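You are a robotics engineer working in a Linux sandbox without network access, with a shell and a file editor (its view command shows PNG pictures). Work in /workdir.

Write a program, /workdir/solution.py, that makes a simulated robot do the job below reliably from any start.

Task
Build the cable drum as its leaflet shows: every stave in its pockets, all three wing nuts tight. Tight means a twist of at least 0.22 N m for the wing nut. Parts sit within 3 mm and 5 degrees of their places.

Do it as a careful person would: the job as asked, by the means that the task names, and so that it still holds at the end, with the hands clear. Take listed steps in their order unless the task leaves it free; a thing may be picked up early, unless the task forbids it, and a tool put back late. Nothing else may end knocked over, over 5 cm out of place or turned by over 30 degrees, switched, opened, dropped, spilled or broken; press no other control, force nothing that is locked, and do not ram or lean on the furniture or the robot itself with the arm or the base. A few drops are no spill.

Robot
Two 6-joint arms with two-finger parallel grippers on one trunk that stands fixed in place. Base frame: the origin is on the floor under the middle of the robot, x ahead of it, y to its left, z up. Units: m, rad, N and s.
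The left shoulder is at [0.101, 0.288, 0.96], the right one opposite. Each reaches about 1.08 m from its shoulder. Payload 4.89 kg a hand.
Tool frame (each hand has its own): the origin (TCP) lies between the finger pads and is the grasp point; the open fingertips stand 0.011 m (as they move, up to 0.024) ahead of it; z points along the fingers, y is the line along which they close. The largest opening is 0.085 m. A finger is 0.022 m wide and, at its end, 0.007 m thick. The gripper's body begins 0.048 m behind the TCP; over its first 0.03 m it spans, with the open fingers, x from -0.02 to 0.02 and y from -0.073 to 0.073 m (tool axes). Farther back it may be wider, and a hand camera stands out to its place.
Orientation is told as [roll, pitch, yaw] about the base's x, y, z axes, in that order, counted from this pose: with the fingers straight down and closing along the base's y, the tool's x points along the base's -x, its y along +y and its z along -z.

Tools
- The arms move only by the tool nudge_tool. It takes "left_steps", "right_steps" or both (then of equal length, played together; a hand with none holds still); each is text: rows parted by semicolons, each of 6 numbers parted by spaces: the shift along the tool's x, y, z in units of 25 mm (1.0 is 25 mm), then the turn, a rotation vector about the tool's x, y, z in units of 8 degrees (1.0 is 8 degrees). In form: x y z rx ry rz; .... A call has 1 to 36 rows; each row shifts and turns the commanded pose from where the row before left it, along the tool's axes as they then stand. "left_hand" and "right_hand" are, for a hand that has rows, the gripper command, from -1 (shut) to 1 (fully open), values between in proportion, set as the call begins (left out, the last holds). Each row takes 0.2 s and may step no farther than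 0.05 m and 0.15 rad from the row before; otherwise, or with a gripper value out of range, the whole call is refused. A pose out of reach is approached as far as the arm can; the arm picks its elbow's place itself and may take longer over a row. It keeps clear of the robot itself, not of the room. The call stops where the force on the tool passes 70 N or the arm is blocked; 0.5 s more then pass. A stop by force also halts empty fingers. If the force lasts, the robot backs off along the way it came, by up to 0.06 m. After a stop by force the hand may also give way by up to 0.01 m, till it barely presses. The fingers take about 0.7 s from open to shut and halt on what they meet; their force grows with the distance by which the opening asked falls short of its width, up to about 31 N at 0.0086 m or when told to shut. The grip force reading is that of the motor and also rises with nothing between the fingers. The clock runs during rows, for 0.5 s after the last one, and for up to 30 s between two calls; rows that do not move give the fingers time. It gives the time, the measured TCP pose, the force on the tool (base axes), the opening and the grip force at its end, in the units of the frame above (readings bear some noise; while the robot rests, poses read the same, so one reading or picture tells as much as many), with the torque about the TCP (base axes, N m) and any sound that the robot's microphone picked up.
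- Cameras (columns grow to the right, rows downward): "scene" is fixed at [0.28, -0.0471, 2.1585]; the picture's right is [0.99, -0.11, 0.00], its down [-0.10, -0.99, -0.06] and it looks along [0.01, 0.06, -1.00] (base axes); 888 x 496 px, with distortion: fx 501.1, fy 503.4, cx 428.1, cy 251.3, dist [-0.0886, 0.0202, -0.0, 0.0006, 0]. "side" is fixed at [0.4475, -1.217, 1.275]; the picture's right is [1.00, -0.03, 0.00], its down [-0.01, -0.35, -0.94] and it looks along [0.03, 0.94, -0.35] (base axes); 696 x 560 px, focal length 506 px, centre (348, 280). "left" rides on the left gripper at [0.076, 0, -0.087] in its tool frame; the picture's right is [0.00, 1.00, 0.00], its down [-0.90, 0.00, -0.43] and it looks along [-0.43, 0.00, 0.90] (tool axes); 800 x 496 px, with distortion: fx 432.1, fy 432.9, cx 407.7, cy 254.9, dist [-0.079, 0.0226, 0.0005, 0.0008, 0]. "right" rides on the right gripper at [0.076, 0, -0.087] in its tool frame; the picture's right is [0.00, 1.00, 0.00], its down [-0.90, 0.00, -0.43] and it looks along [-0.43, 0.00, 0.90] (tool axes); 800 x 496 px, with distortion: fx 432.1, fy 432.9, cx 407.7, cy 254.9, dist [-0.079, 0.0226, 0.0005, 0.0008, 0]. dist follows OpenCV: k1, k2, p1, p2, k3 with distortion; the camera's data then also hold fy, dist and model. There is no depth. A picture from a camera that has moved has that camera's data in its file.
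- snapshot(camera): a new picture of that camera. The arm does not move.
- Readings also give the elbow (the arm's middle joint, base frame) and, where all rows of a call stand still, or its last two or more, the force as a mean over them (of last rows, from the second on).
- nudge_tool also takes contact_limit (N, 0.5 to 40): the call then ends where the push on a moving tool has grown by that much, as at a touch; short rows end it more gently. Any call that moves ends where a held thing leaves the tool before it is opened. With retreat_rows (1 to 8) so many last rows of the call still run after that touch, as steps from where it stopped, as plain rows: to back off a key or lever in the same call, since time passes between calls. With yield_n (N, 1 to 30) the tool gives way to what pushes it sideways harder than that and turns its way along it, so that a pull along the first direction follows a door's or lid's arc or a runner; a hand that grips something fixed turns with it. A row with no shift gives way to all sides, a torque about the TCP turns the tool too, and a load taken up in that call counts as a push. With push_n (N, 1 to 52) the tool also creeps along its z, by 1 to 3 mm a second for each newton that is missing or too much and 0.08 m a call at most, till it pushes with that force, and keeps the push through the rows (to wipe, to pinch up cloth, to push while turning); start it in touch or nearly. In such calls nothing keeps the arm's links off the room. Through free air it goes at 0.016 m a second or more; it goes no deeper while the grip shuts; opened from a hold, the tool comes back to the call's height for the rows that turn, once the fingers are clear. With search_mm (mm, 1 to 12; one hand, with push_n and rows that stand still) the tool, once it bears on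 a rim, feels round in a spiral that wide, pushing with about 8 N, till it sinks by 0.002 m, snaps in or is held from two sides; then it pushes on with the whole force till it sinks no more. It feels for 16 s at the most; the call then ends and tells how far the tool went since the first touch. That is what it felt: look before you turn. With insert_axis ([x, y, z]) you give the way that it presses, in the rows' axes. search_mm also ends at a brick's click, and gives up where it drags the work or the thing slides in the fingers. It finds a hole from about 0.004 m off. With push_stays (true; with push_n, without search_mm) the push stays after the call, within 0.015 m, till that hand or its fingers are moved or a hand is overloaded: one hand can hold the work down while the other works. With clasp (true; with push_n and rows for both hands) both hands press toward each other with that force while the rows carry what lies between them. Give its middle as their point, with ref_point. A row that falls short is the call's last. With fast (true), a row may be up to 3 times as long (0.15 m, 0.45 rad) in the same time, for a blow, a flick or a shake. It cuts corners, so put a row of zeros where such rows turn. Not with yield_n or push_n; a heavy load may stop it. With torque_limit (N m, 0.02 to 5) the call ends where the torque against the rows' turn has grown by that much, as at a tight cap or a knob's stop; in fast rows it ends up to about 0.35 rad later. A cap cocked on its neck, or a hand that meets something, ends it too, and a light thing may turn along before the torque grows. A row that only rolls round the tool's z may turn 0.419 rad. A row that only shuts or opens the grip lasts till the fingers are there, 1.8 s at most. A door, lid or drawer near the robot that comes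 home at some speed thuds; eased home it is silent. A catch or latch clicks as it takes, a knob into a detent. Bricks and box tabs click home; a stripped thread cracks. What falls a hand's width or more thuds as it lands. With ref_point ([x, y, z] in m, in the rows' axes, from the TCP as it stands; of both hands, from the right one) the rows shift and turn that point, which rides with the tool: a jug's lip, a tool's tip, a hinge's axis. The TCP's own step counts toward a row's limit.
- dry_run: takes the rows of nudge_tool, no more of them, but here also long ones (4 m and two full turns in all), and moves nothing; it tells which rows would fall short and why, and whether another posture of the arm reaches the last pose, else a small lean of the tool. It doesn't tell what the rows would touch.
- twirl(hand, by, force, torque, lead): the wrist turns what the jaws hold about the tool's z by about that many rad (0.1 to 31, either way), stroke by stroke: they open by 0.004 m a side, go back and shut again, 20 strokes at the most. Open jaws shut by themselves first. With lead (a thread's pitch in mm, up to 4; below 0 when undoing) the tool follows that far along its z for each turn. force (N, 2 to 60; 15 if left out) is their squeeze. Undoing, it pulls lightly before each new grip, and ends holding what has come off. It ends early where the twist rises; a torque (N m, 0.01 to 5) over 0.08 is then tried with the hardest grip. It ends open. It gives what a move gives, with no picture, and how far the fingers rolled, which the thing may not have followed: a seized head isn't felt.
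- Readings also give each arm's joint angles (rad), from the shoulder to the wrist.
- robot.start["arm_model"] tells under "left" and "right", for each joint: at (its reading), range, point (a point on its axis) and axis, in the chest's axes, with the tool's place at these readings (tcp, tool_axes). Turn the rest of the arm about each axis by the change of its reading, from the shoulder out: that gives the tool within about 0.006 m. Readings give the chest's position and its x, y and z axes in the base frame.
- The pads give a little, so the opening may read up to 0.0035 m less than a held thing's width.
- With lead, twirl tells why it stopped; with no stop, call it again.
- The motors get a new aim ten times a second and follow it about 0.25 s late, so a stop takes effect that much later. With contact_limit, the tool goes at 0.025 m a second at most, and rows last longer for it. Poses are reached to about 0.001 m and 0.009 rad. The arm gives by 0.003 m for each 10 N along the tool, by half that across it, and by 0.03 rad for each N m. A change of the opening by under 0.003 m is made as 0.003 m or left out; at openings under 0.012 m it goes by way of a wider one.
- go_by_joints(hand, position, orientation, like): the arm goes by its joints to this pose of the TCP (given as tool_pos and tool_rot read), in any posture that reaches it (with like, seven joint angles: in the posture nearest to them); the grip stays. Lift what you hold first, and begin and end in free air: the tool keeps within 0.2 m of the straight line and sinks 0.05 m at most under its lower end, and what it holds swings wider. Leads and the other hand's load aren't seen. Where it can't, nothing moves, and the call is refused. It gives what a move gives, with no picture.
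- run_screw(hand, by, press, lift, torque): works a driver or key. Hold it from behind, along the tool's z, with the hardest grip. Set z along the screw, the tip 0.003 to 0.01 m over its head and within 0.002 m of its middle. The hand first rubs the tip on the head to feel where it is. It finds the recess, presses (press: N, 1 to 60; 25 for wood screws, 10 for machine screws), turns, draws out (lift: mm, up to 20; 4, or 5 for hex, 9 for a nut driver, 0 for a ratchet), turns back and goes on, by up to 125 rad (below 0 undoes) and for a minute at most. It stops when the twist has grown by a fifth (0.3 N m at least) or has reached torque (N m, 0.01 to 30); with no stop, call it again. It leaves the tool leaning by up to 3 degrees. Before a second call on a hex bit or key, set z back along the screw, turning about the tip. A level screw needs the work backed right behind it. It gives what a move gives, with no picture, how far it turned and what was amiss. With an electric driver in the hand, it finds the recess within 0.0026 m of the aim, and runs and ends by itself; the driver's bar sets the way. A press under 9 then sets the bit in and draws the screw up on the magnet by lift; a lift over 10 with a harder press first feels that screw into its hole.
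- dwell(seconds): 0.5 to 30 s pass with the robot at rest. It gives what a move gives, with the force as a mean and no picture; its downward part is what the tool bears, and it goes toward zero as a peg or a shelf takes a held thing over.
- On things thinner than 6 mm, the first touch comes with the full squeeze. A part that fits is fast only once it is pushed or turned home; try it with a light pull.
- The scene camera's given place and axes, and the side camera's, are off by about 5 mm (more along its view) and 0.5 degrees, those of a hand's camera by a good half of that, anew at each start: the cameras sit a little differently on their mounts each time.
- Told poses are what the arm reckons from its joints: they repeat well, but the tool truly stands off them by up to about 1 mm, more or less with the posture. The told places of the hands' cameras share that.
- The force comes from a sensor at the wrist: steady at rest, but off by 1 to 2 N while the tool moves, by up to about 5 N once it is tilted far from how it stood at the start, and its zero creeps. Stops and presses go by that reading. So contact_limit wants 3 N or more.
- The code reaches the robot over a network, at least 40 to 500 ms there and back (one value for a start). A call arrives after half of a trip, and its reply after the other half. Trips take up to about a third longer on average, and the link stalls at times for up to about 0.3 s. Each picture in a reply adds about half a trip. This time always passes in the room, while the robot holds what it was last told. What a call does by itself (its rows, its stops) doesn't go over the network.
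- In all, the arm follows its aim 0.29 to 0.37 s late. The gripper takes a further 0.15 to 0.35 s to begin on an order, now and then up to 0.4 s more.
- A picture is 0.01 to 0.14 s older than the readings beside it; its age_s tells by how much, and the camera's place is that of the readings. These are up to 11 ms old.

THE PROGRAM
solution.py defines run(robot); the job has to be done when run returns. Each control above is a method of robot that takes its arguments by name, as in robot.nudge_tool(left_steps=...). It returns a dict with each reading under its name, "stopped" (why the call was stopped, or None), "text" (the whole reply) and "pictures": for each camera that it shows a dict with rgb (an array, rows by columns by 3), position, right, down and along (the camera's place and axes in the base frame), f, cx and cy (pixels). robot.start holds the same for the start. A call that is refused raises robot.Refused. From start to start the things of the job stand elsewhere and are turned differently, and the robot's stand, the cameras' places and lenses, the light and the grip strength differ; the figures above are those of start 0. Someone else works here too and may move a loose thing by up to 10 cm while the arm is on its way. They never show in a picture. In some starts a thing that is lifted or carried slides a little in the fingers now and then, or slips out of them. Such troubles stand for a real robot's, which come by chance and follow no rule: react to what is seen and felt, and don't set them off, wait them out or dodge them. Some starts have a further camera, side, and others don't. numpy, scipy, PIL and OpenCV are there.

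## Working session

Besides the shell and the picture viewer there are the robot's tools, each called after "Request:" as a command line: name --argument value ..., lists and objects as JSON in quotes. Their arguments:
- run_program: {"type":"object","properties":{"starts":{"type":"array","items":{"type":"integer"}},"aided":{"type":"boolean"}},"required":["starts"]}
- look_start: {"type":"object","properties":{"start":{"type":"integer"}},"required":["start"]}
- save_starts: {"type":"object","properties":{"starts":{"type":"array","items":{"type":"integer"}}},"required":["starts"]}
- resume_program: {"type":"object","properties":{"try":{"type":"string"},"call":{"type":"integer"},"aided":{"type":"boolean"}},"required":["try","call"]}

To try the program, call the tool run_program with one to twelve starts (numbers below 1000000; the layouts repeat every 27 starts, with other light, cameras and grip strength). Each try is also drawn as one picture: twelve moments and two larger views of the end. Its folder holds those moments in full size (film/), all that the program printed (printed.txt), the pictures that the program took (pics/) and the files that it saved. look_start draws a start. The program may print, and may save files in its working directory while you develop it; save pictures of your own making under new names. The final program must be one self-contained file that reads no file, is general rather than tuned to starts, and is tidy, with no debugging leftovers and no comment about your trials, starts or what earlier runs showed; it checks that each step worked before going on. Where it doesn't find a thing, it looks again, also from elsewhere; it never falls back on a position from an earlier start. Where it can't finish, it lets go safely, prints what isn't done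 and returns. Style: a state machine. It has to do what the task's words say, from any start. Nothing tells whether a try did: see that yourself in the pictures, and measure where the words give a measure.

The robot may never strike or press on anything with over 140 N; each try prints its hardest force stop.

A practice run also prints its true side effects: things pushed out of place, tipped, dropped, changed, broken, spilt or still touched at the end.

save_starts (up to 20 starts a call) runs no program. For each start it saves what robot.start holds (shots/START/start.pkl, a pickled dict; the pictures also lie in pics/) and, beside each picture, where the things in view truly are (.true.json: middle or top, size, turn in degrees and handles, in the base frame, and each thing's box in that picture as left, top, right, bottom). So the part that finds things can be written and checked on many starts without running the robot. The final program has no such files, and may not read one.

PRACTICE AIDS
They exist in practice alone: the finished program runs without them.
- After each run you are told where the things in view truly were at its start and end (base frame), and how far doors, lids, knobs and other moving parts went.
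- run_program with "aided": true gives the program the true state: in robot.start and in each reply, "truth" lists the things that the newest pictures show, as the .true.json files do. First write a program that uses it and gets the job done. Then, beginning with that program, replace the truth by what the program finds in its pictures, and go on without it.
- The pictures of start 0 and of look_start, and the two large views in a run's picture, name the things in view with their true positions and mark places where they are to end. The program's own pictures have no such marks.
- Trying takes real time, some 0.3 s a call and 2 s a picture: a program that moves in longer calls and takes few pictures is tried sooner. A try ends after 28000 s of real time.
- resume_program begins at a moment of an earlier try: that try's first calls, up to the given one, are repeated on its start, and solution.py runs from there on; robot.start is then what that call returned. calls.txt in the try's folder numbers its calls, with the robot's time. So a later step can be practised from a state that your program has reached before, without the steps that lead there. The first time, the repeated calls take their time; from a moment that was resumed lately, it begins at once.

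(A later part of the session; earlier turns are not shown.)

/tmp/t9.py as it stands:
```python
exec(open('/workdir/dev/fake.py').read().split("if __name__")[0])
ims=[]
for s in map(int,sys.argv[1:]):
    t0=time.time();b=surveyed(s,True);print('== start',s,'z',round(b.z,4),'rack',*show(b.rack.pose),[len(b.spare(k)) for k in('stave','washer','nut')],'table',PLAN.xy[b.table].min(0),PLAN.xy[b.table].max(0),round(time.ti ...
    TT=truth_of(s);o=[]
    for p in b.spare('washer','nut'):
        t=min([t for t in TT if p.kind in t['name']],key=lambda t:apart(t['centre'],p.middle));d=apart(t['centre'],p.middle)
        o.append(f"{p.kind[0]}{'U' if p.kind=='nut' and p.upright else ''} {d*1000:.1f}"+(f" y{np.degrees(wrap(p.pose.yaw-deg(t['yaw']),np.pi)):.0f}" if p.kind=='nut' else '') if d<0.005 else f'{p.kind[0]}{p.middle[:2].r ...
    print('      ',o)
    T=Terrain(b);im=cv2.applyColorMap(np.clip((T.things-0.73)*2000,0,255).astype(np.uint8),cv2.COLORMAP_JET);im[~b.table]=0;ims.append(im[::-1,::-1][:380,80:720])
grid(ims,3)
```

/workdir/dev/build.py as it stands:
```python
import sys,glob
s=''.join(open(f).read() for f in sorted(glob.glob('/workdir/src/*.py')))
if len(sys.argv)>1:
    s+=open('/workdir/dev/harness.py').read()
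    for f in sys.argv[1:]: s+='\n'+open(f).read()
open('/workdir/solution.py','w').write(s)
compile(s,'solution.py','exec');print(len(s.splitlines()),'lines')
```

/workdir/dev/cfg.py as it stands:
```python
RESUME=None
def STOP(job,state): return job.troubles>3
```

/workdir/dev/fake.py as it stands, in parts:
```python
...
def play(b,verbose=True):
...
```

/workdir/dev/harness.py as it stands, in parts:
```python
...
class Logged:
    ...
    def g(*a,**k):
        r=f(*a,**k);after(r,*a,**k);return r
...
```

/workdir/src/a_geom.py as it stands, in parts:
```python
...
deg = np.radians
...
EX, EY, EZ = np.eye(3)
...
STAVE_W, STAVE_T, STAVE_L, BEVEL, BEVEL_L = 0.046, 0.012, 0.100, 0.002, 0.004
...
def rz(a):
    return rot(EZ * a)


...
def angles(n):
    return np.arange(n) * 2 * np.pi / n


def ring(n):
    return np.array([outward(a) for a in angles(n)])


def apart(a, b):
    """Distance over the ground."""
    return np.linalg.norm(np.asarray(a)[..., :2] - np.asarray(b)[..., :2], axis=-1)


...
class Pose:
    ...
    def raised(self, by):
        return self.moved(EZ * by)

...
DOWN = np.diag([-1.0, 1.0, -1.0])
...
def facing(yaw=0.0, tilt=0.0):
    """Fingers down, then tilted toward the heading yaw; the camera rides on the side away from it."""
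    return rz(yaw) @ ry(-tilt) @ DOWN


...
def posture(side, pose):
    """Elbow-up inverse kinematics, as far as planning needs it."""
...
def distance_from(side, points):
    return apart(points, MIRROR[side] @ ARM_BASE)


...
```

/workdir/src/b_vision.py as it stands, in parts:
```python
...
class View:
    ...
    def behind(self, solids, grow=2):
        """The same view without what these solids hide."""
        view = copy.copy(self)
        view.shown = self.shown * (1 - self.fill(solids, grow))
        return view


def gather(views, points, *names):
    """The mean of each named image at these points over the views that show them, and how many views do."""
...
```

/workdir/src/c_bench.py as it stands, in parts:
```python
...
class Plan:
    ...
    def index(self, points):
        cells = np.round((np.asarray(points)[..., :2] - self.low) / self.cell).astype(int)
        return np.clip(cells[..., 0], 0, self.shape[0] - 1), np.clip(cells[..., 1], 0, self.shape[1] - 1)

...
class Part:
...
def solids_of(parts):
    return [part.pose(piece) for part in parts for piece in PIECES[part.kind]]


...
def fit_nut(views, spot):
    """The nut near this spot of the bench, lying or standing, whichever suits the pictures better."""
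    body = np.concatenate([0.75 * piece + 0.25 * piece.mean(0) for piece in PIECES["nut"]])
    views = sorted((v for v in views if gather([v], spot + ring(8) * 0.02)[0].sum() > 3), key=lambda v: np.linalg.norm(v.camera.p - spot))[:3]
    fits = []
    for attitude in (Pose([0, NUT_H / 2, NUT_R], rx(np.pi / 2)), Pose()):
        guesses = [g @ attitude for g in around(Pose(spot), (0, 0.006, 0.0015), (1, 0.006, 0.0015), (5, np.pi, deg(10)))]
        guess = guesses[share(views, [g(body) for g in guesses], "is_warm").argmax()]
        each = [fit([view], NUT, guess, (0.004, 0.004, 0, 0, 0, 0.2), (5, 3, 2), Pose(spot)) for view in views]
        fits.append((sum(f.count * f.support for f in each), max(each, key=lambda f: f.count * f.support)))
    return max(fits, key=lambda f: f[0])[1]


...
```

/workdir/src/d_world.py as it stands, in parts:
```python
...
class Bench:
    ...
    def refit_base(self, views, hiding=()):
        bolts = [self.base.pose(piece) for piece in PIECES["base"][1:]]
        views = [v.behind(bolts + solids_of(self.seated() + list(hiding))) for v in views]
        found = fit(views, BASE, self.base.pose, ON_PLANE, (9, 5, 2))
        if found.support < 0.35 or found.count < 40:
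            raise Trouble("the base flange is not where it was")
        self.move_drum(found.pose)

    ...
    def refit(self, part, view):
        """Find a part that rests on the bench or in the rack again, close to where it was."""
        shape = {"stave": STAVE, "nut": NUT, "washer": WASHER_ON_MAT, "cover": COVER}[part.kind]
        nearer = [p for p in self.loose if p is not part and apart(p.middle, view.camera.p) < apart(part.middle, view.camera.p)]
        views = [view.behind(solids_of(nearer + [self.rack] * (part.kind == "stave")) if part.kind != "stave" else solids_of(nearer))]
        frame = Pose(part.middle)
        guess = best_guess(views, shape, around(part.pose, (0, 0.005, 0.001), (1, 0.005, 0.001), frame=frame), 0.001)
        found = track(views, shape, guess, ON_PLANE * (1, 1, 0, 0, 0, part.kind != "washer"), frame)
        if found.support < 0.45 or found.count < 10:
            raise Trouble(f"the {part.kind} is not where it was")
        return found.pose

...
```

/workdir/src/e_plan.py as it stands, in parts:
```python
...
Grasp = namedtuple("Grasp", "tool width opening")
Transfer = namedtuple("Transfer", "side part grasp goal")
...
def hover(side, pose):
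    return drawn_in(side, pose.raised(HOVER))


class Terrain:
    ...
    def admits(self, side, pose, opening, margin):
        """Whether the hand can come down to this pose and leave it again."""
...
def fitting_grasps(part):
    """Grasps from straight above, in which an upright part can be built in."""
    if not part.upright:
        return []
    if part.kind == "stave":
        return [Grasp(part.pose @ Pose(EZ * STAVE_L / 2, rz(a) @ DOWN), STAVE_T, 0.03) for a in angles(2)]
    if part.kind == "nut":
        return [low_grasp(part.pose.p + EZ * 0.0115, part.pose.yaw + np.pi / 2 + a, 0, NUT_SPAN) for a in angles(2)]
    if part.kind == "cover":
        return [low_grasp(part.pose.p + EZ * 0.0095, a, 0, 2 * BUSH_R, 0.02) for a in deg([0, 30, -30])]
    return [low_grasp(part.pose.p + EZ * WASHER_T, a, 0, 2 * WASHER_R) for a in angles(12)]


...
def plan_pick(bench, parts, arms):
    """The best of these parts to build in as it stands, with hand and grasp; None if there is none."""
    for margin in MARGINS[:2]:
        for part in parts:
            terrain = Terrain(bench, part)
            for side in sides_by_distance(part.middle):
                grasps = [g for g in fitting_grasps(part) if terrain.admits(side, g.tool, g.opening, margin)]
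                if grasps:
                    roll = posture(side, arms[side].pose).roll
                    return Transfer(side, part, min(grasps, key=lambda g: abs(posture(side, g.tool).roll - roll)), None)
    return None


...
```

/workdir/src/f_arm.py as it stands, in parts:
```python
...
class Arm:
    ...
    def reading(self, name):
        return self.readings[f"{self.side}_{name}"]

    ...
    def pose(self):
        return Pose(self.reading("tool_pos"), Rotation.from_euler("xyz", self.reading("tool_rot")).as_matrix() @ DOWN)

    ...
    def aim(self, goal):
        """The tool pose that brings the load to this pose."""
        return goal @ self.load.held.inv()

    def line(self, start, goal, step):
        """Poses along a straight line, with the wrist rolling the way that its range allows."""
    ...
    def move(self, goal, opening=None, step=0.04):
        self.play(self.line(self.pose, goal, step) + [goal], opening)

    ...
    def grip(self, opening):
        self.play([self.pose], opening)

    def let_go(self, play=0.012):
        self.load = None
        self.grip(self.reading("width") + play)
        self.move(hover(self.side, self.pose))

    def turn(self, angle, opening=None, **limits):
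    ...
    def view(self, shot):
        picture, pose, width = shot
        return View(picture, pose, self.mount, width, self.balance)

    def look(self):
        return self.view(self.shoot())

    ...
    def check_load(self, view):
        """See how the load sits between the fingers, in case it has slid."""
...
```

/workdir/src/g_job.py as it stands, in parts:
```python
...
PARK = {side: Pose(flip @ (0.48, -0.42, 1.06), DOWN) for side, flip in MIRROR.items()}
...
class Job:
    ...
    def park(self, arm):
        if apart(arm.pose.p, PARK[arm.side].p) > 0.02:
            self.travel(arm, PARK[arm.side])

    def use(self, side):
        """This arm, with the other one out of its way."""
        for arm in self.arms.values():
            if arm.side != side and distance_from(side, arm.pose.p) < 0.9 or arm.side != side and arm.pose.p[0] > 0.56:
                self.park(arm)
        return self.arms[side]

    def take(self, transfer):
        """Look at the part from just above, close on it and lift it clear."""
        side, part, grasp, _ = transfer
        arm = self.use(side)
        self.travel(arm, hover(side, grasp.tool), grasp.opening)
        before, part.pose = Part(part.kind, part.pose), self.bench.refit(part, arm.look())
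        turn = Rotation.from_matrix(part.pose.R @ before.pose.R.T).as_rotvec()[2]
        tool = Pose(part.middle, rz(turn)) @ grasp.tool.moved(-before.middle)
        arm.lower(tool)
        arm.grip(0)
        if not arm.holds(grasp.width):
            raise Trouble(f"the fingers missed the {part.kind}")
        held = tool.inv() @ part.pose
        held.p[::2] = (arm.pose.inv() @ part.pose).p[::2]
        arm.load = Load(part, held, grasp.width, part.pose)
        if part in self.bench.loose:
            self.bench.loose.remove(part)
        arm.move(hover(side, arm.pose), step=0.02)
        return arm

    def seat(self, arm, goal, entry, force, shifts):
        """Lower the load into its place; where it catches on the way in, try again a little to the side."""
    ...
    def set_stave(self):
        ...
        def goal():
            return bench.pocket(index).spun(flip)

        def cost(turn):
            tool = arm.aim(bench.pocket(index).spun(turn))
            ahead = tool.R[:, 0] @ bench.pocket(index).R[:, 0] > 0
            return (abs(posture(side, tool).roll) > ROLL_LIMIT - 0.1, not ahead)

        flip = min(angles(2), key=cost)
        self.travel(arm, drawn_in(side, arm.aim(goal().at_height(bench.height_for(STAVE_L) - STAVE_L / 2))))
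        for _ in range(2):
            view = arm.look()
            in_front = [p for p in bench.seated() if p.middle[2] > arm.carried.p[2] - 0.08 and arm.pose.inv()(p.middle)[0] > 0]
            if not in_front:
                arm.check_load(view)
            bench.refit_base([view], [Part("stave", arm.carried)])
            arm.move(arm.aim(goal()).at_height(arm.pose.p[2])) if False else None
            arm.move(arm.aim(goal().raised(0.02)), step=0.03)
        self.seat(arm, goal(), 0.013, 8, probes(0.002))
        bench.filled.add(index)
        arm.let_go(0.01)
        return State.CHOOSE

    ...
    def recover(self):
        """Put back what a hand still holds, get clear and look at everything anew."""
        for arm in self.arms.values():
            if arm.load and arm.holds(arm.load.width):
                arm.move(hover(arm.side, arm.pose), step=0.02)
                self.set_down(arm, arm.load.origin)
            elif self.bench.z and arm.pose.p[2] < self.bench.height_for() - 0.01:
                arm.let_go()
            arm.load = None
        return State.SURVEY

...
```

```bash
cd /workdir && python3 - <<'E'
import re
def sub(f,a,b):
    s=open(f).read();assert s.count(a)==1,(f,a,s.count(a));open(f,'w').write(s.replace(a,b))
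sub('src/c_bench.py','''    views = sorted((v for v in views if gather([v], spot + ring(8) * 0.02)[0].sum() > 3), key=lambda v: np.linalg.norm(v.camera.p - spot))[:3]
''','''    views = sorted(views, key=lambda v: (gather([v], spot + ring(8) * 0.02)[0].sum() < 4, np.linalg.norm(v.camera.p - spot)))[:3]
''')
sub('src/e_plan.py','''        return [Grasp(part.pose @ Pose(EZ * STAVE_L / 2, rz(a) @ DOWN), STAVE_T, 0.03) for a in angles(2)]
''','''        return [Grasp(part.pose @ Pose(EZ * STAVE_L / 2, facing(a, deg(t))), STAVE_T, 0.03) for t in (0, 7, -7, 14, -14) for a in angles(2)]
''')
sub('src/e_plan.py','''    """Grasps from straight above, in which an upright part can be built in."""''','''    """Grasps from above, in which an upright part can be built in."""''')
sub('src/e_plan.py','''                grasps = [g for g in fitting_grasps(part) if terrain.admits(side, g.tool, g.opening, margin)]
                if grasps:
                    roll = posture(side, arms[side].pose).roll
                    return Transfer(side, part, min(grasps, key=lambda g: abs(posture(side, g.tool).roll - roll)), None)
''','''                grasps = sorted(fitting_grasps(part), key=lambda g: 100 * g.tool.lean + abs(posture(side, g.tool).roll - arms[side].roll))
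                for grasp in grasps:
                    if terrain.admits(side, grasp.tool, grasp.opening, margin):
                        return Transfer(side, part, grasp, None)
''')
sub('src/g_job.py','''        if apart(arm.pose.p, PARK[arm.side].p) > 0.02:''','''        if apart(arm.pose.p, PARK[arm.side].p) > 0.06:''')
sub('src/g_job.py','''            if arm.side != side and distance_from(side, arm.pose.p) < 0.9 or arm.side != side and arm.pose.p[0] > 0.56:''','''            if arm.side != side:''')
s=open('src/g_job.py').read()
a=s.index('        for _ in range(2):\n            view = arm.look()');b=s.index('        self.seat(arm, goal(), 0.013')
s=s[:a]+'''        view = arm.look()
        arm.check_load(view)
        bench.refit_base([view], [Part("stave", arm.carried)])
        arm.move(arm.aim(goal().raised(0.013)), step=0.03)
'''+s[b:]
open('src/g_job.py','w').write(s)
sub('src/d_world.py','''        views = [view.behind(solids_of(nearer + [self.rack] * (part.kind == "stave")) if part.kind != "stave" else solids_of(nearer))]''','''        views = [view.behind(solids_of(nearer))]''')
E
python3 /tmp/t9.py 1 2 3 4 5 6 7 8 9 10 11 12 2>&1 | tail -40
```

```text
== start 1 z 0.738 rack [875.36 234.68 738.  ] [ 0.    0.   89.89] [9, 3, 3] table [ 0.59  -0.646] [1.298 0.548] 5
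       ['w 2.2', 'w 2.4', 'w 1.5', 'n 3.1 y-0', 'n[ 0.633 -0.032]', 'n 2.1 y-0']
== start 2 z 0.7389 rack [873.95 234.34 738.9 ] [ 0.    0.   90.06] [9, 3, 3] table [ 0.59  -0.646] [1.286 0.548] 4
       ['w 1.2', 'w 2.1', 'w[1.061 0.315]', 'n[0.835 0.397]', 'n 0.7 y-1', 'n 0.5 y2']
== start 3 z 0.741 rack [874.85 233.33 741.  ] [ 0.    0.   89.88] [9, 3, 3] table [ 0.59  -0.644] [1.298 0.548] 4
       ['w 1.5', 'w 1.3', 'w 4.8', 'n 2.1 y-0', 'n[0.753 0.252]', 'n 2.6 y1']
== start 4 z 0.7396 rack [874.18 235.2  739.62] [ 0.    0.   89.92] [9, 3, 3] table [ 0.59  -0.646] [1.298 0.55 ] 5
       ['w 0.9', 'w 1.8', 'w 1.8', 'n[0.739 0.285]', 'n 1.4 y2', 'n 1.1 y0']
== start 5 z 0.7397 rack [875.42 234.79 739.7 ] [ 0.    0.   89.96] [9, 3, 3] table [ 0.59  -0.648] [1.288 0.55 ] 4
       ['w 0.7', 'w 1.3', 'w 1.4', 'n 0.4 y-3', 'n[0.709 0.331]', 'n 0.9 y1']
== start 6 z 0.7405 rack [874.33 234.8  740.45] [ 0.    0.   90.02] [9, 3, 3] table [ 0.59  -0.644] [1.298 0.548] 5
       ['w 0.3', 'w 0.4', 'w 0.6', 'n 1.4 y0', 'n 0.9 y1', 'n[0.623 0.375]']
== start 7 z 0.738 rack [876.18 234.81 738.01] [ 0.    0.   90.01] [9, 3, 3] table [ 0.592 -0.648] [1.29  0.548] 4
       ['w 0.6', 'w 0.2', 'w 1.4', 'n[0.713 0.12 ]', 'n 2.9 y-1', 'n 3.1 y-1']
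== start 8 z 0.7391 rack [875.52 235.25 739.07] [ 0.    0.   90.07] [9, 3, 3] table [ 0.59  -0.648] [1.29 0.55] 3
       ['w 1.4', 'w 1.1', 'w 2.1', 'n 1.5 y2', 'n 1.4 y-1', 'n[0.609 0.043]']
== start 9 z 0.7396 rack [874.97 234.52 739.58] [ 0.    0.   89.81] [9, 3, 3] table [ 0.59  -0.648] [1.288 0.548] 4
       ['w 1.1', 'w 0.7', 'w 2.5', 'n[1.02  0.331]', 'n 0.8 y-1', 'n 1.1 y0']
== start 10 z 0.7375 rack [874.84 235.76 737.48] [ 0.    0.   89.96] [9, 3, 3] table [ 0.59  -0.648] [1.288 0.55 ] 5
       ['w 1.1', 'w 2.2', 'w 1.4', 'n[0.945 0.386]', 'n 3.0 y0', 'n 2.0 y-1']
== start 11 z 0.7387 rack [875.18 334.27 738.72] [ 0.    0.   89.85] [9, 3, 3] table [ 0.59  -0.546] [1.298 0.648] 4
       ['w 0.8', 'w 1.9', 'w 2.6', 'n 1.6 y-1', 'n 1.4 y-1', 'n[0.646 0.328]']
== start 12 z 0.7394 rack [875.28 334.33 739.4 ] [ 0.    0.   89.99] [9, 3, 3] table [ 0.59  -0.548] [1.298 0.648] 4
       ['w 0.4', 'w 0.9', 'w 0.6', 'n 0.9 y2', 'n[0.756 0.445]', 'n 0.8 y-0']
```

```bash
cd /workdir && python3 - <<'E'
def sub(f,a,b):
    s=open(f).read();assert s.count(a)==1,(f,a,s.count(a));open(f,'w').write(s.replace(a,b))
sub('src/f_arm.py','''    def let_go(self, play=0.012):
        self.load = None
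        self.grip(self.reading("width") + play)
        self.move(hover(self.side, self.pose))
''','''    def rise(self):
        """Straight up at first, then as the reach allows."""
        clear, end = self.pose.raised(0.018), hover(self.side, self.pose)
        self.play(self.line(self.pose, clear, 0.01) + self.line(clear, end, 0.02) + [end])

    def let_go(self, play=0.012):
        self.load = None
        self.grip(self.reading("width") + play)
        self.rise()
''')
sub('src/g_job.py','''        arm.move(hover(side, arm.pose), step=0.02)
        return arm''','''        arm.rise()
        return arm''')
sub('src/g_job.py','''                arm.move(hover(arm.side, arm.pose), step=0.02)
''','''                arm.rise()
''')
E
python3 dev/fake.py 1 2 3 4 5 6 7 8 9 10 11 12 2>&1 | cut -c1-700 | sed 's/{(.*//' ; python3 dev/build.py dev/cfg.py
```

```text
== start 1 z 0.738 rack [875.36 234.68 738.  ] [ 0.    0.   89.89] [9, 3, 3] table [ 0.59  -0.646] [1.298 0.548]
The drum is built.
r:nut(633,-32)t-50>(646,-272)t40U l:nut(717,106)t30>(674,322)t-60U BASE>[722.  -2.] r:COVER l:WASHER l:WASHER l:WASHER r:NUT l:NUT r:nut(623,-199)t-0>(638,-257)t0L r:nut(648,-256)t-50>(648,-256)t40U r:NUT t 805 real 3 
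== start 2 z 0.7389 rack [873.95 234.34 738.9 ] [ 0.    0.   90.06] [9, 3, 3] table [ 0.59  -0.646] [1.286 0.548]
The drum is built.
BASE>[724.   0.] r:COVER l:WASHER l:WASHER l:washer(1061,315)t-25>(878,462)t-25U l:WASHER l:nut(617,301)t-50>(648,300)t40U l:NUT l:nut(701,372)t-50>(700,372)t40U l:NUT l:nut(835,397)t30>(834,400)t-60U l:NUT t 799 real 3 
== start 3 z 0.741 rack [874.85 233.33 741.  ] [ 0.    0.   89.88] [9, 3, 3] table [ 0.59  -0.644] [1.298 0.548]
CHOOSE: no nut is in sight and in reach
l:nut(719,107)t-50>(674,284)t40U r:washer(645,-129)t-0>(648,-252)t-0U BASE>[724.   0.] r:COVER l:WASHER r:WASHER l:washer(988,174)t-15>(878,398)t-15U l:WASHER l:NUT l:nut(753,252)t-15>(750,272)t-15L l:nut(744,264)t30>(744,264)t-60U l:NUT FAIL t 699 real 5 
== start 4 z 0.7396 rack [874.18 235.2  739.62] [ 0.    0.   89.92] [9, 3, 3] table [ 0.59  -0.646] [1.298 0.55 ]
The drum is built.
r:washer(638,-80)t-0>(648,-248)t-0U BASE>[726.   4.] r:COVER r:WASHER l:WASHER l:WASHER l:nut(634,316)t-50>(648,316)t40U l:NUT l:nut(739,285)t-50>(740,284)t40U l:NUT l:nut(807,427)t30>(808,428)t-60U l:NUT t 798 real 3 
== start 5 z 0.7397 rack [875.42 234.79 739.7 ] [ 0.    0.   89.96] [9, 3, 3] table [ 0.59  -0.648] [1.288 0.55 ]
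The drum is built.
l:nut(791,107)t-20>(662,266)t-20L BASE>[722.  -2.] r:COVER l:WASHER l:WASHER l:washer(1050,148)t-35>(878,400)t-35U l:WASHER l:nut(660,276)t30>(660,276)t-60U l:NUT l:nut(672,203)t-0>(653,259)t-0L l:nut(662,254)t-50>(662,254)t40U l:NUT l:nut(709,331)t30>(708,332)t-60U l:NUT t 842 real 4 
== start 6 z 0.7405 rack [874.33 234.8  740.45] [ 0.    0.   90.02] [9, 3, 3] table [ 0.59  -0.644] [1.298 0.548]
The drum is built.
l:washer(679,21)t-0>(648,256)t-0U r:nut(694,-56)t-50>(656,-250)t40U l:nut(751,120)t-50>(720,240)t40U l:washer(689,124)t-0>(682,324)t-0U BASE>[726.   4.] r:COVER l:WASHER l:WASHER l:washer(678,178)t-25>(646,256)t-25U l:WASHER r:NUT l:NUT l:nut(623,375)t-50>(648,376)t40U l:NUT t 864 real 4 
== start 7 z 0.738 rack [876.18 234.81 738.01] [ 0.    0.   90.01] [9, 3, 3] table [ 0.592 -0.648] [1.29  0.548]
The drum is built.
l:nut(713,120)t-50>(644,314)t40U l:nut(731,178)t-50>(696,202)t40U BASE>[724.   0.] r:COVER l:WASHER l:WASHER l:washer(1088,266)t-35>(878,400)t-35U l:WASHER l:NUT l:NUT l:nut(618,204)t30>(650,254)t-60U l:NUT t 793 real 3 
== start 8 z 0.7391 rack [875.52 235.25 739.07] [ 0.    0.   90.07] [9, 3, 3] table [ 0.59  -0.648] [1.29 0.55]
The drum is built.
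r:nut(609,43)t30>(648,-260)t-60U l:washer(668,120)t-0>(652,254)t-0U l:nut(736,144)t30>(720,220)t-60U BASE>[724.   0.] r:COVER l:WASHER r:WASHER l:washer(1055,295)t-25>(878,400)t-25U l:WASHER r:NUT l:NUT l:nut(706,350)t-50>(706,350)t40U l:NUT t 840 real 3 
== start 9 z 0.7396 rack [874.97 234.52 739.58] [ 0.    0.   89.81] [9, 3, 3] table [ 0.59  -0.648] [1.288 0.548]
The drum is built.
l:washer(661,112)t-0>(650,252)t-0U BASE>[722.  -2.] r:COVER l:WASHER l:WASHER l:washer(996,197)t-15>(878,400)t-15U l:WASHER l:nut(712,424)t-50>(712,424)t40U l:NUT l:nut(745,211)t-50>(744,262)t40U l:NUT l:nut(1020,331)t30>(830,394)t30L l:nut(838,400)t30>(838,400)t-60U l:NUT t 862 real 3 
== start 10 z 0.7375 rack [874.84 235.76 737.48] [ 0.    0.   89.96] [9, 3, 3] table [ 0.59  -0.648] [1.288 0.55 ]
CHOOSE: no washer is in sight and in reach
BASE>[724.   0.] r:COVER l:WASHER l:washer(968,42)t-25>(744,264)t-25U l:WASHER FAIL t 331 real 2 
== start 11 z 0.7387 rack [875.18 334.27 738.72] [ 0.    0.   89.85] [9, 3, 3] table [ 0.59  -0.546] [1.298 0.648]
The drum is built.
BASE>[752.  48.] r:COVER l:WASHER l:WASHER l:washer(732,227)t-25>(722,310)t-25U l:WASHER l:nut(646,328)t-50>(648,328)t40U l:NUT l:nut(678,423)t-50>(678,422)t40U l:NUT l:nut(761,521)t30>(762,520)t-60U l:NUT t 784 real 3 
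== start 12 z 0.7394 rack [875.28 334.33 739.4 ] [ 0.    0.   89.99] [9, 3, 3] table [ 0.59  -0.548] [1.298 0.648]
CHOOSE: no nut is in sight and in reach
l:nut(717,211)t-50>(668,368)t40U BASE>[752.  48.] r:COVER l:WASHER l:WASHER l:WASHER l:NUT l:nut(756,445)t30>(746,450)t-60U l:NUT FAIL t 623 real 2 
1633 lines
```

Request:
run_program --starts '[1,2,6,9]' --aided true

```text
start 1: the program ran to its end; ended at 291 s after 140 calls; force stops 0; side effects: none; picture: runs/010_start1/film.png
truly, at the start (base frame, m): bolted drum flange middle [0.789, -0.087, 0.806], turned -180.0 degrees; bushed drum flange middle [0.81, -0.355, 0.783], turned -90.0 degrees; drum stave middle [0.82, 0.163, 0.796], turned -90.0 degrees; drum stave middle [0.82, 0.235, 0.796], turned -90.0 degrees; drum stave middle [0.82, 0.307, 0.796], turned -90.0 degrees; drum stave middle [0.875, 0.163, 0.796], turned -90.0 degrees; drum stave middle [0.875, 0.235, 0.796], turned -90.0 degrees; drum stave middle [0.875, 0.307, 0.796], turned -90.0 degrees; drum stave middle [0.93, 0.163, 0.796], turned -90.0 degrees; drum stave middle [0.93, 0.235, 0.796], turned -90.0 degrees; drum stave middle [0.93, 0.307, 0.796], turned -90.0 degrees; thick washer middle [0.677, 0.247, 0.744], turned 46.0 degrees; thick washer middle [0.77, 0.229, 0.744], turned 152.0 degrees; thick washer middle [0.914, 0.09, 0.744], turned 109.0 degrees; wing nut middle [0.625, -0.2, 0.748], turned 97.0 degrees; wing nut middle [0.719, 0.103, 0.748], turned 59.0 degrees
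truly, at the end (base frame, m): bolted drum flange middle [0.719, -0.005, 0.806], turned 164.0 degrees; bushed drum flange middle [0.81, -0.355, 0.783], turned -90.0 degrees; drum stave middle [0.82, 0.163, 0.796], turned -90.0 degrees; drum stave middle [0.724, -0.079, 0.797], turned 4.0 degrees; drum stave middle [0.759, 0.049, 0.805], turned -148.0 degrees; drum stave middle [0.875, 0.163, 0.796], turned -90.0 degrees; drum stave middle [0.875, 0.235, 0.796], turned -90.0 degrees; drum stave middle [0.875, 0.307, 0.796], turned -90.0 degrees; drum stave middle [0.93, 0.163, 0.796], turned -90.0 degrees; drum stave middle [0.93, 0.235, 0.796], turned -90.0 degrees; drum stave middle [0.93, 0.307, 0.796], turned -90.0 degrees; thick washer middle [0.677, 0.247, 0.744], turned 46.0 degrees; thick washer middle [0.77, 0.229, 0.744], turned 152.0 degrees; thick washer middle [0.914, 0.09, 0.744], turned 109.0 degrees; wing nut middle [0.625, -0.2, 0.748], turned 97.0 degrees; wing nut middle [0.674, 0.322, 0.75], turned 90.0 degrees
[28] STAGE: the nut has slipped
[52] STAGE: the nut has slipped
[101] SET_STAVE: the stave has slipped
[140] SET_STAVE: the stave is not where it was
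t 290.4 real 580

start 2: the program ran to its end; ended at 458 s after 224 calls; force stops 0; side effects: none; picture: runs/010_start2/film.png
truly, at the start (base frame, m): bolted drum flange middle [0.792, -0.055, 0.806], turned 74.0 degrees; bushed drum flange middle [0.81, -0.355, 0.783], turned -90.0 degrees; drum stave middle [0.82, 0.163, 0.796], turned -90.0 degrees; drum stave middle [0.82, 0.235, 0.796], turned -90.0 degrees; drum stave middle [0.82, 0.307, 0.796], turned -90.0 degrees; drum stave middle [0.875, 0.163, 0.796], turned -90.0 degrees; drum stave middle [0.875, 0.235, 0.796], turned -90.0 degrees; drum stave middle [0.875, 0.307, 0.796], turned -90.0 degrees; drum stave middle [0.93, 0.163, 0.796], turned -90.0 degrees; drum stave middle [0.93, 0.235, 0.796], turned -90.0 degrees; drum stave middle [0.93, 0.307, 0.796], turned -90.0 degrees; thick washer middle [0.712, 0.193, 0.744], turned 62.0 degrees; thick washer middle [1.066, 0.317, 0.744], turned -16.0 degrees; thick washer middle [0.723, 0.31, 0.744], turned 83.0 degrees; wing nut middle [0.701, 0.373, 0.748], turned -25.0 degrees; wing nut middle [0.617, 0.301, 0.748], turned -180.0 degrees
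truly, at the end (base frame, m): bolted drum flange middle [0.721, -0.005, 0.806], turned 59.0 degrees; bushed drum flange middle [0.81, -0.355, 0.783], turned -90.0 degrees; drum stave middle [0.796, 0.007, 0.797], turned -81.0 degrees; drum stave middle [0.786, -0.043, 0.797], turned -121.0 degrees; drum stave middle [0.746, -0.075, 0.797], turned -161.0 degrees; drum stave middle [0.675, 0.055, 0.797], turned -141.0 degrees; drum stave middle [0.723, 0.071, 0.797], turned -1.0 degrees; drum stave middle [0.771, 0.052, 0.797], turned -41.0 degrees; drum stave middle [0.694, -0.074, 0.797], turned 158.0 degrees; drum stave middle [0.656, -0.04, 0.797], turned -61.0 degrees; drum stave middle [0.647, 0.011, 0.797], turned -101.0 degrees; thick washer middle [0.712, 0.193, 0.744], turned 62.0 degrees; thick washer middle [1.066, 0.317, 0.744], turned -16.0 degrees; thick washer middle [0.723, 0.31, 0.744], turned 83.0 degrees; wing nut middle [0.701, 0.373, 0.748], turned -25.0 degrees; wing nut middle [0.617, 0.301, 0.748], turned -180.0 degrees
[166] SET_COVER: the base flange is not where it was
[186] SET_COVER: the base flange is not where it was
[204] SET_COVER: the base flange is not where it was
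[224] SET_COVER: the base flange is not where it was
t 458.0 real 968

start 6: the program ran to its end; ended at 687 s after 342 calls; force stops 0; side effects: none; picture: runs/010_start6/film.png
truly, at the start (base frame, m): bolted drum flange middle [0.882, -0.052, 0.806], turned 179.0 degrees; bushed drum flange middle [0.81, -0.355, 0.783], turned -90.0 degrees; drum stave middle [0.82, 0.163, 0.796], turned -90.0 degrees; drum stave middle [0.82, 0.235, 0.796], turned -90.0 degrees; drum stave middle [0.82, 0.307, 0.796], turned -90.0 degrees; drum stave middle [0.875, 0.163, 0.796], turned -90.0 degrees; drum stave middle [0.875, 0.235, 0.796], turned -90.0 degrees; drum stave middle [0.875, 0.307, 0.796], turned -90.0 degrees; drum stave middle [0.93, 0.163, 0.796], turned -90.0 degrees; drum stave middle [0.93, 0.235, 0.796], turned -90.0 degrees; drum stave middle [0.93, 0.307, 0.796], turned -90.0 degrees; thick washer middle [0.679, 0.022, 0.744], turned 145.0 degrees; thick washer middle [0.689, 0.124, 0.744], turned 180.0 degrees; thick washer middle [0.678, 0.178, 0.744], turned -105.0 degrees; wing nut middle [0.751, 0.119, 0.748], turned -64.0 degrees; wing nut middle [0.695, -0.057, 0.748], turned 164.0 degrees
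truly, at the end (base frame, m): bolted drum flange middle [0.727, 0.009, 0.806], turned -166.0 degrees; bushed drum flange middle [0.81, -0.356, 0.783], turned -88.0 degrees; drum stave middle [0.799, -0.012, 0.797], turned -106.0 degrees; drum stave middle [0.769, -0.053, 0.797], turned -146.0 degrees; drum stave middle [0.719, -0.066, 0.797], turned 174.0 degrees; drum stave middle [0.709, 0.082, 0.797], turned 14.0 degrees; drum stave middle [0.76, 0.077, 0.797], turned -26.0 degrees; drum stave middle [0.795, 0.039, 0.797], turned -66.0 degrees; drum stave middle [0.673, -0.043, 0.797], turned -46.0 degrees; drum stave middle [0.652, 0.004, 0.797], turned -86.0 degrees; drum stave middle [0.667, 0.053, 0.797], turned -126.0 degrees; thick washer middle [0.649, 0.256, 0.744], turned 169.0 degrees; thick washer middle [0.682, 0.324, 0.744], turned -158.0 degrees; thick washer middle [0.678, 0.178, 0.744], turned -105.0 degrees; wing nut middle [0.72, 0.24, 0.75], turned 0.0 degrees; wing nut middle [0.657, -0.25, 0.75], turned 89.0 degrees
[277] SET_COVER: the cover does not go into its place
[304] SET_COVER: the base flange is not where it was
[322] SET_COVER: the base flange is not where it was
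[342] SET_COVER: the base flange is not where it was
t 686.4 real 1431

start 9: the program ran to its end; ended at 478 s after 212 calls; force stops 0; side effects: none; picture: runs/010_start9/film.png
truly, at the start (base frame, m): bolted drum flange middle [0.748, -0.08, 0.806], turned 86.0 degrees; bushed drum flange middle [0.81, -0.355, 0.783], turned -90.0 degrees; drum stave middle [0.82, 0.163, 0.796], turned -90.0 degrees; drum stave middle [0.82, 0.235, 0.796], turned -90.0 degrees; drum stave middle [0.82, 0.307, 0.796], turned -90.0 degrees; drum stave middle [0.875, 0.163, 0.796], turned -90.0 degrees; drum stave middle [0.875, 0.235, 0.796], turned -90.0 degrees; drum stave middle [0.875, 0.307, 0.796], turned -90.0 degrees; drum stave middle [0.93, 0.163, 0.796], turned -90.0 degrees; drum stave middle [0.93, 0.235, 0.796], turned -90.0 degrees; drum stave middle [0.93, 0.307, 0.796], turned -90.0 degrees; thick washer middle [0.662, 0.112, 0.744], turned 120.0 degrees; thick washer middle [0.769, 0.412, 0.744], turned 56.0 degrees; thick washer middle [0.998, 0.198, 0.744], turned -59.0 degrees; wing nut middle [0.711, 0.424, 0.748], turned -40.0 degrees; wing nut middle [0.745, 0.21, 0.748], turned -119.0 degrees
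truly, at the end (base frame, m): bolted drum flange middle [0.718, -0.001, 0.806], turned 101.0 degrees; bushed drum flange middle [0.81, -0.355, 0.783], turned -90.0 degrees; drum stave middle [0.784, -0.037, 0.797], turned -119.0 degrees; drum stave middle [0.745, -0.071, 0.797], turned 20.0 degrees; drum stave middle [0.694, -0.072, 0.797], turned -19.0 degrees; drum stave middle [0.717, 0.074, 0.797], turned 1.0 degrees; drum stave middle [0.765, 0.057, 0.797], turned -39.0 degrees; drum stave middle [0.792, 0.014, 0.797], turned -79.0 degrees; drum stave middle [0.653, -0.04, 0.797], turned -59.0 degrees; drum stave middle [0.644, 0.011, 0.797], turned -99.0 degrees; drum stave middle [0.669, 0.056, 0.797], turned -139.0 degrees; thick washer middle [0.65, 0.252, 0.744], turned 141.0 degrees; thick washer middle [0.769, 0.412, 0.744], turned 56.0 degrees; thick washer middle [0.998, 0.198, 0.744], turned -59.0 degrees; wing nut middle [0.711, 0.424, 0.748], turned -40.0 degrees; wing nut middle [0.745, 0.21, 0.748], turned -119.0 degrees
[154] SET_COVER: the base flange is not where it was
[174] SET_COVER: the base flange is not where it was
[192] SET_COVER: the base flange is not where it was
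[212] SET_COVER: the base flange is not where it was
t 477.6 real 985
```

```bash
cd /workdir && cut -c1-190 runs/010_start1/debug.txt
```

```text
     [16] drum [787.7 -86.8 754.4] [ 0.   0.  30.2]
     [16] z 739.4 
        base (array([787.7, -86.8, 754.4]), array([ 0. ,  0. , 30.2])) 
        cover (array([ 808.7, -354.7,  780.8]), array([0. , 0. , 0.1])) 
        rack (array([874.8, 234.7, 739.4]), array([ 0.,  0., 90.])) 
        washer (array([676.2, 246.8, 743.4]), array([0., 0., 0.])) 
        washer (array([769.7, 229.5, 743.4]), array([0., 0., 0.])) 
        washer (array([913.5,  89.4, 743.4]), array([0., 0., 0.])) 
        nut (array([716.6, 103.9, 747.4]), array([90. ,  0. , 59.1])) 
        nut (array([633.3, -33.3, 747.4]), array([ 90. ,   0. , -86.5])) 
        nut (array([ 623. , -199.8,  747.4]), array([90. ,  0. , 96.5])) 
        staves 9 set()
     [18] feel True off [ 0.1 -0.  10. ] F [0.2, 0.3, 1.2] w 0.0195 load 
     [19] drum [787.7 -86.8 754.4] [ 0.   0.  30.2]
     [19] z 739.4 
        base (array([787.7, -86.8, 754.4]), array([ 0. ,  0. , 30.2])) 
        cover (array([ 808.7, -354.7,  780.8]), array([0. , 0. , 0.1])) 
        rack (array([874.8, 234.7, 739.4]), array([ 0.,  0., 90.])) 
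        washer (array([676.2, 246.7, 743.4]), array([0., 0., 0.])) 
        washer (array([769.7, 229.5, 743.4]), array([0., 0., 0.])) 
        washer (array([913.5,  89.4, 743.4]), array([0., 0., 0.])) 
        nut (array([716.5, 104.1, 747.4]), array([90. ,  0. , 58.4])) 
        nut (array([633.3, -33.4, 747.4]), array([ 90.,   0., -87.])) 
        nut (array([ 623. , -199.9,  747.4]), array([90. ,  0. , 96.5])) 
        staves 9 set()
[19] STAGE t 35.9 real 83 right nut [643.8 -32.8 747.4] grasp [619.2 -34.1 763.8] [180. -50.   3.] goal [ 646.  -272.   739.4] [ 0.  0. 90.]
     [22] track refit d [-0.2  0.3  0. ] ang 0.3 sup 0.82 61
     [22] refit nut moved [1.8 0.3 0. ] to [645.6 -32.5 747.4] [ 90.    0.  -86.7]
     [23] feel False off [0.7 0.1 0.3] F [0.4, 0.2, 1.1] w 0.0505 load 
!! [28] STAGE: the nut has slipped
[28] RECOVER t 68.3 real 140
     [47] drum [787.5 -86.6 754.4] [ 0.   0.  30.3]
     [47] z 739.4 
        base (array([787.5, -86.6, 754.4]), array([ 0. ,  0. , 30.3])) 
        cover (array([ 808.6, -354.8,  781.6]), array([0., 0., 0.])) 
        rack (array([874.4, 235.3, 739.4]), array([ 0. ,  0. , 89.9])) 
        washer (array([675.8, 247. , 743.4]), array([0., 0., 0.])) 
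        washer (array([769.3, 229.8, 743.4]), array([0., 0., 0.])) 
        washer (array([912.1,  89.9, 743.4]), array([0., 0., 0.])) 
        nut (array([ 599.2, -272.2,  747.4]), array([90. ,  0. , 91.3])) 
        nut (array([718.9, 103.7, 747.4]), array([90. ,  0. , 59.3])) 
        nut (array([ 622.4, -199.3,  747.4]), array([90. ,  0. , 96.8])) 
        staves 9 set()
[47] STAGE t 97.8 real 204 left nut [709.9 109.  747.4] grasp [727.7  98.5 766.1] [180.   30.  -30.7] goal [712.  182.  739.4] [ 0.  0. 45.]
     [49] track refit d [-0.1 -0.3  0. ] ang 0.2 sup 0.99 78
     [49] refit nut moved [-2.1  0.7  0. ] to [707.8 109.7 747.4] [90.  -0.  59.1]
     [50] feel False off [ 0.2 -0.3 -0.4] F [0.7, 0.5, 0.6] w 0.05 load 
!! [52] STAGE: the nut has slipped
[52] RECOVER t 115.2 real 231
     [70] drum [787.5 -86.7 754.4] [ 0.   0.  30.2]
     [70] z 739.4 
        base (array([787.5, -86.7, 754.4]), array([ 0. ,  0. , 30.2])) 
        cover (array([ 808.9, -354.7,  780.7]), array([0. , 0. , 0.1])) 
        rack (array([875. , 234.9, 739.4]), array([ 0.,  0., 90.])) 
        washer (array([675.8, 247.2, 743.4]), array([0., 0., 0.])) 
        washer (array([769.2, 229.9, 743.4]), array([0., 0., 0.])) 
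        washer (array([911.5,  89.2, 743.4]), array([0., 0., 0.])) 
        nut (array([ 598.7, -272. ,  747.4]), array([90. ,  0. , 92.8])) 
        nut (array([ 622.7, -200. ,  747.4]), array([90. ,  0. , 96.3])) 
        nut (array([725.9,  92.6, 749.9]), array([   0. ,    0. , -105.1])) 
        staves 9 set()
[70] STAGE t 144.6 real 293 left nut [725.9  92.6 739.4] grasp [725.9  92.6 770.3] [180.    0.  164.9] goal [674.  322.  739.4] [  0.   0. -90.]
     [72] track refit d [-0.3 -0.2  0. ] ang 0.3 sup 0.99 67
     [72] refit nut moved [ 1.7 -1.2  0. ] to [727.6  91.4 739.4] [   0.     0.  -105.3]
     [73] feel False off [ 0.5 -0.8  0.2] F [-0.4, -0.3, 0.1] w 0.05 load 
     [79] feel True off [ 0.1 -0.3  3. ] F [-0.1, -0.1, 0.5] w 0.0375 load [673.9 321.6 739.4]
[82] MOVE_BASE t 171.5 real 339
     [85] drum [788.4 -86.7 754.4] [ 0.   0.  30.4]
     [86] feel False off [-0.5 -0.1  0.1] F [-1.1, 0.5, 0.8] w 0.034 load 
     [94] drum [718.8  -4.3 754.4] [ 0.  0. 14.]
[94] SET_STAVE t 194.2 real 381 left stave [819.9 306.9 795.4] grasp [819.9 306.9 845.4] [180.   0.  90.]
     [97] track refit d [0.2 1.1 0. ] ang 0.1 sup 0.86 69
     [97] refit stave moved [ 0.2 -0.9  0. ] to [820.2 306.  795.4] [ 0.  0. 90.]
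     [98] feel False off [-0.1 -0.7 -0.2] F [-0.3, -0.3, 0.3] w 0.03 load 
!! [101] SET_STAVE: the stave has slipped
[101] RECOVER t 212.8 real 417
     [119] drum [718.   -4.5 754.4] [ 0.   0.  13.8]
     [119] z 739.4 
        base (array([718. ,  -4.5, 754.4]), array([ 0. ,  0. , 13.8])) 
        cover (array([ 808.5, -354.9,  781.6]), array([ 0. ,  0. , -0.1])) 
        rack (array([881.5, 234.8, 739.4]), array([ 0. ,  0. , 89.6])) 
        washer (array([676.5, 246.5, 743.4]), array([0., 0., 0.])) 
        washer (array([770.1, 229.4, 743.4]), array([0., 0., 0.])) 
        washer (array([911.6,  88.2, 743.4]), array([0., 0., 0.])) 
        nut (array([ 599.2, -272.4,  747.4]), array([90. ,  0. , 91.2])) 
        nut (array([ 622.7, -199.8,  747.4]), array([90. ,  0. , 97.8])) 
        nut (array([673.9, 322.7, 749.9]), array([  0. ,   0. , -90.6])) 
        staves 8 set()
[119] SET_STAVE t 243.6 real 485 left stave [826.5 235.1 795.4] grasp [826.5 235.1 845.4] [-180.     0.   -90.4]
     [121] track refit d [-1.9 -0.1  0. ] ang 0.2 sup 0.84 66
     [121] refit stave moved [-6.9  0.9  0. ] to [819.6 236.  795.4] [ 0.   0.  89.4]
     [122] feel False off [ 0.2 -0.2  0.4] F [0.5, -0.5, 0.2] w 0.03 load 
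     [127] track check_load d [ 1.1  0.1 -0. ] ang 0.1 sup 0.59 32
     [127] track check_load d [-0.3 -0.   0.1] ang 0.5 sup 0.91 51
     [127] held [ 1.4 -0.  59.3] [-180.    -0.5 -179.9]
     [127] drum [718.9  -4.9 754.4] [ 0.   0.  13.9]
     [129] feel False off [ 0.6 -0.3  4.9] F [-1.8, 0.6, 7.4] w 0.012 load [724.6 -80.1 797.3]
     [132] feel True off [-1.1 -0.4  9.2] F [-0.6, -0.4, -0.6] w 0.012 load [725.1 -80.3 801.6]
     [136] feel True off [-0.1 -0.2  4.8] F [-0.3, -0.8, 1.3] w 0.012 load [724.9 -78.8 797.2]
[138] SET_STAVE t 286.2 real 572 left stave [826.  163.1 795.4] grasp [826.  163.1 845.4] [180.    0.   89.6]
     [140] track refit d [-1.1 -0.1  0. ] ang 0.9 sup 0.40 32
!! [140] SET_STAVE: the stave is not where it was
```

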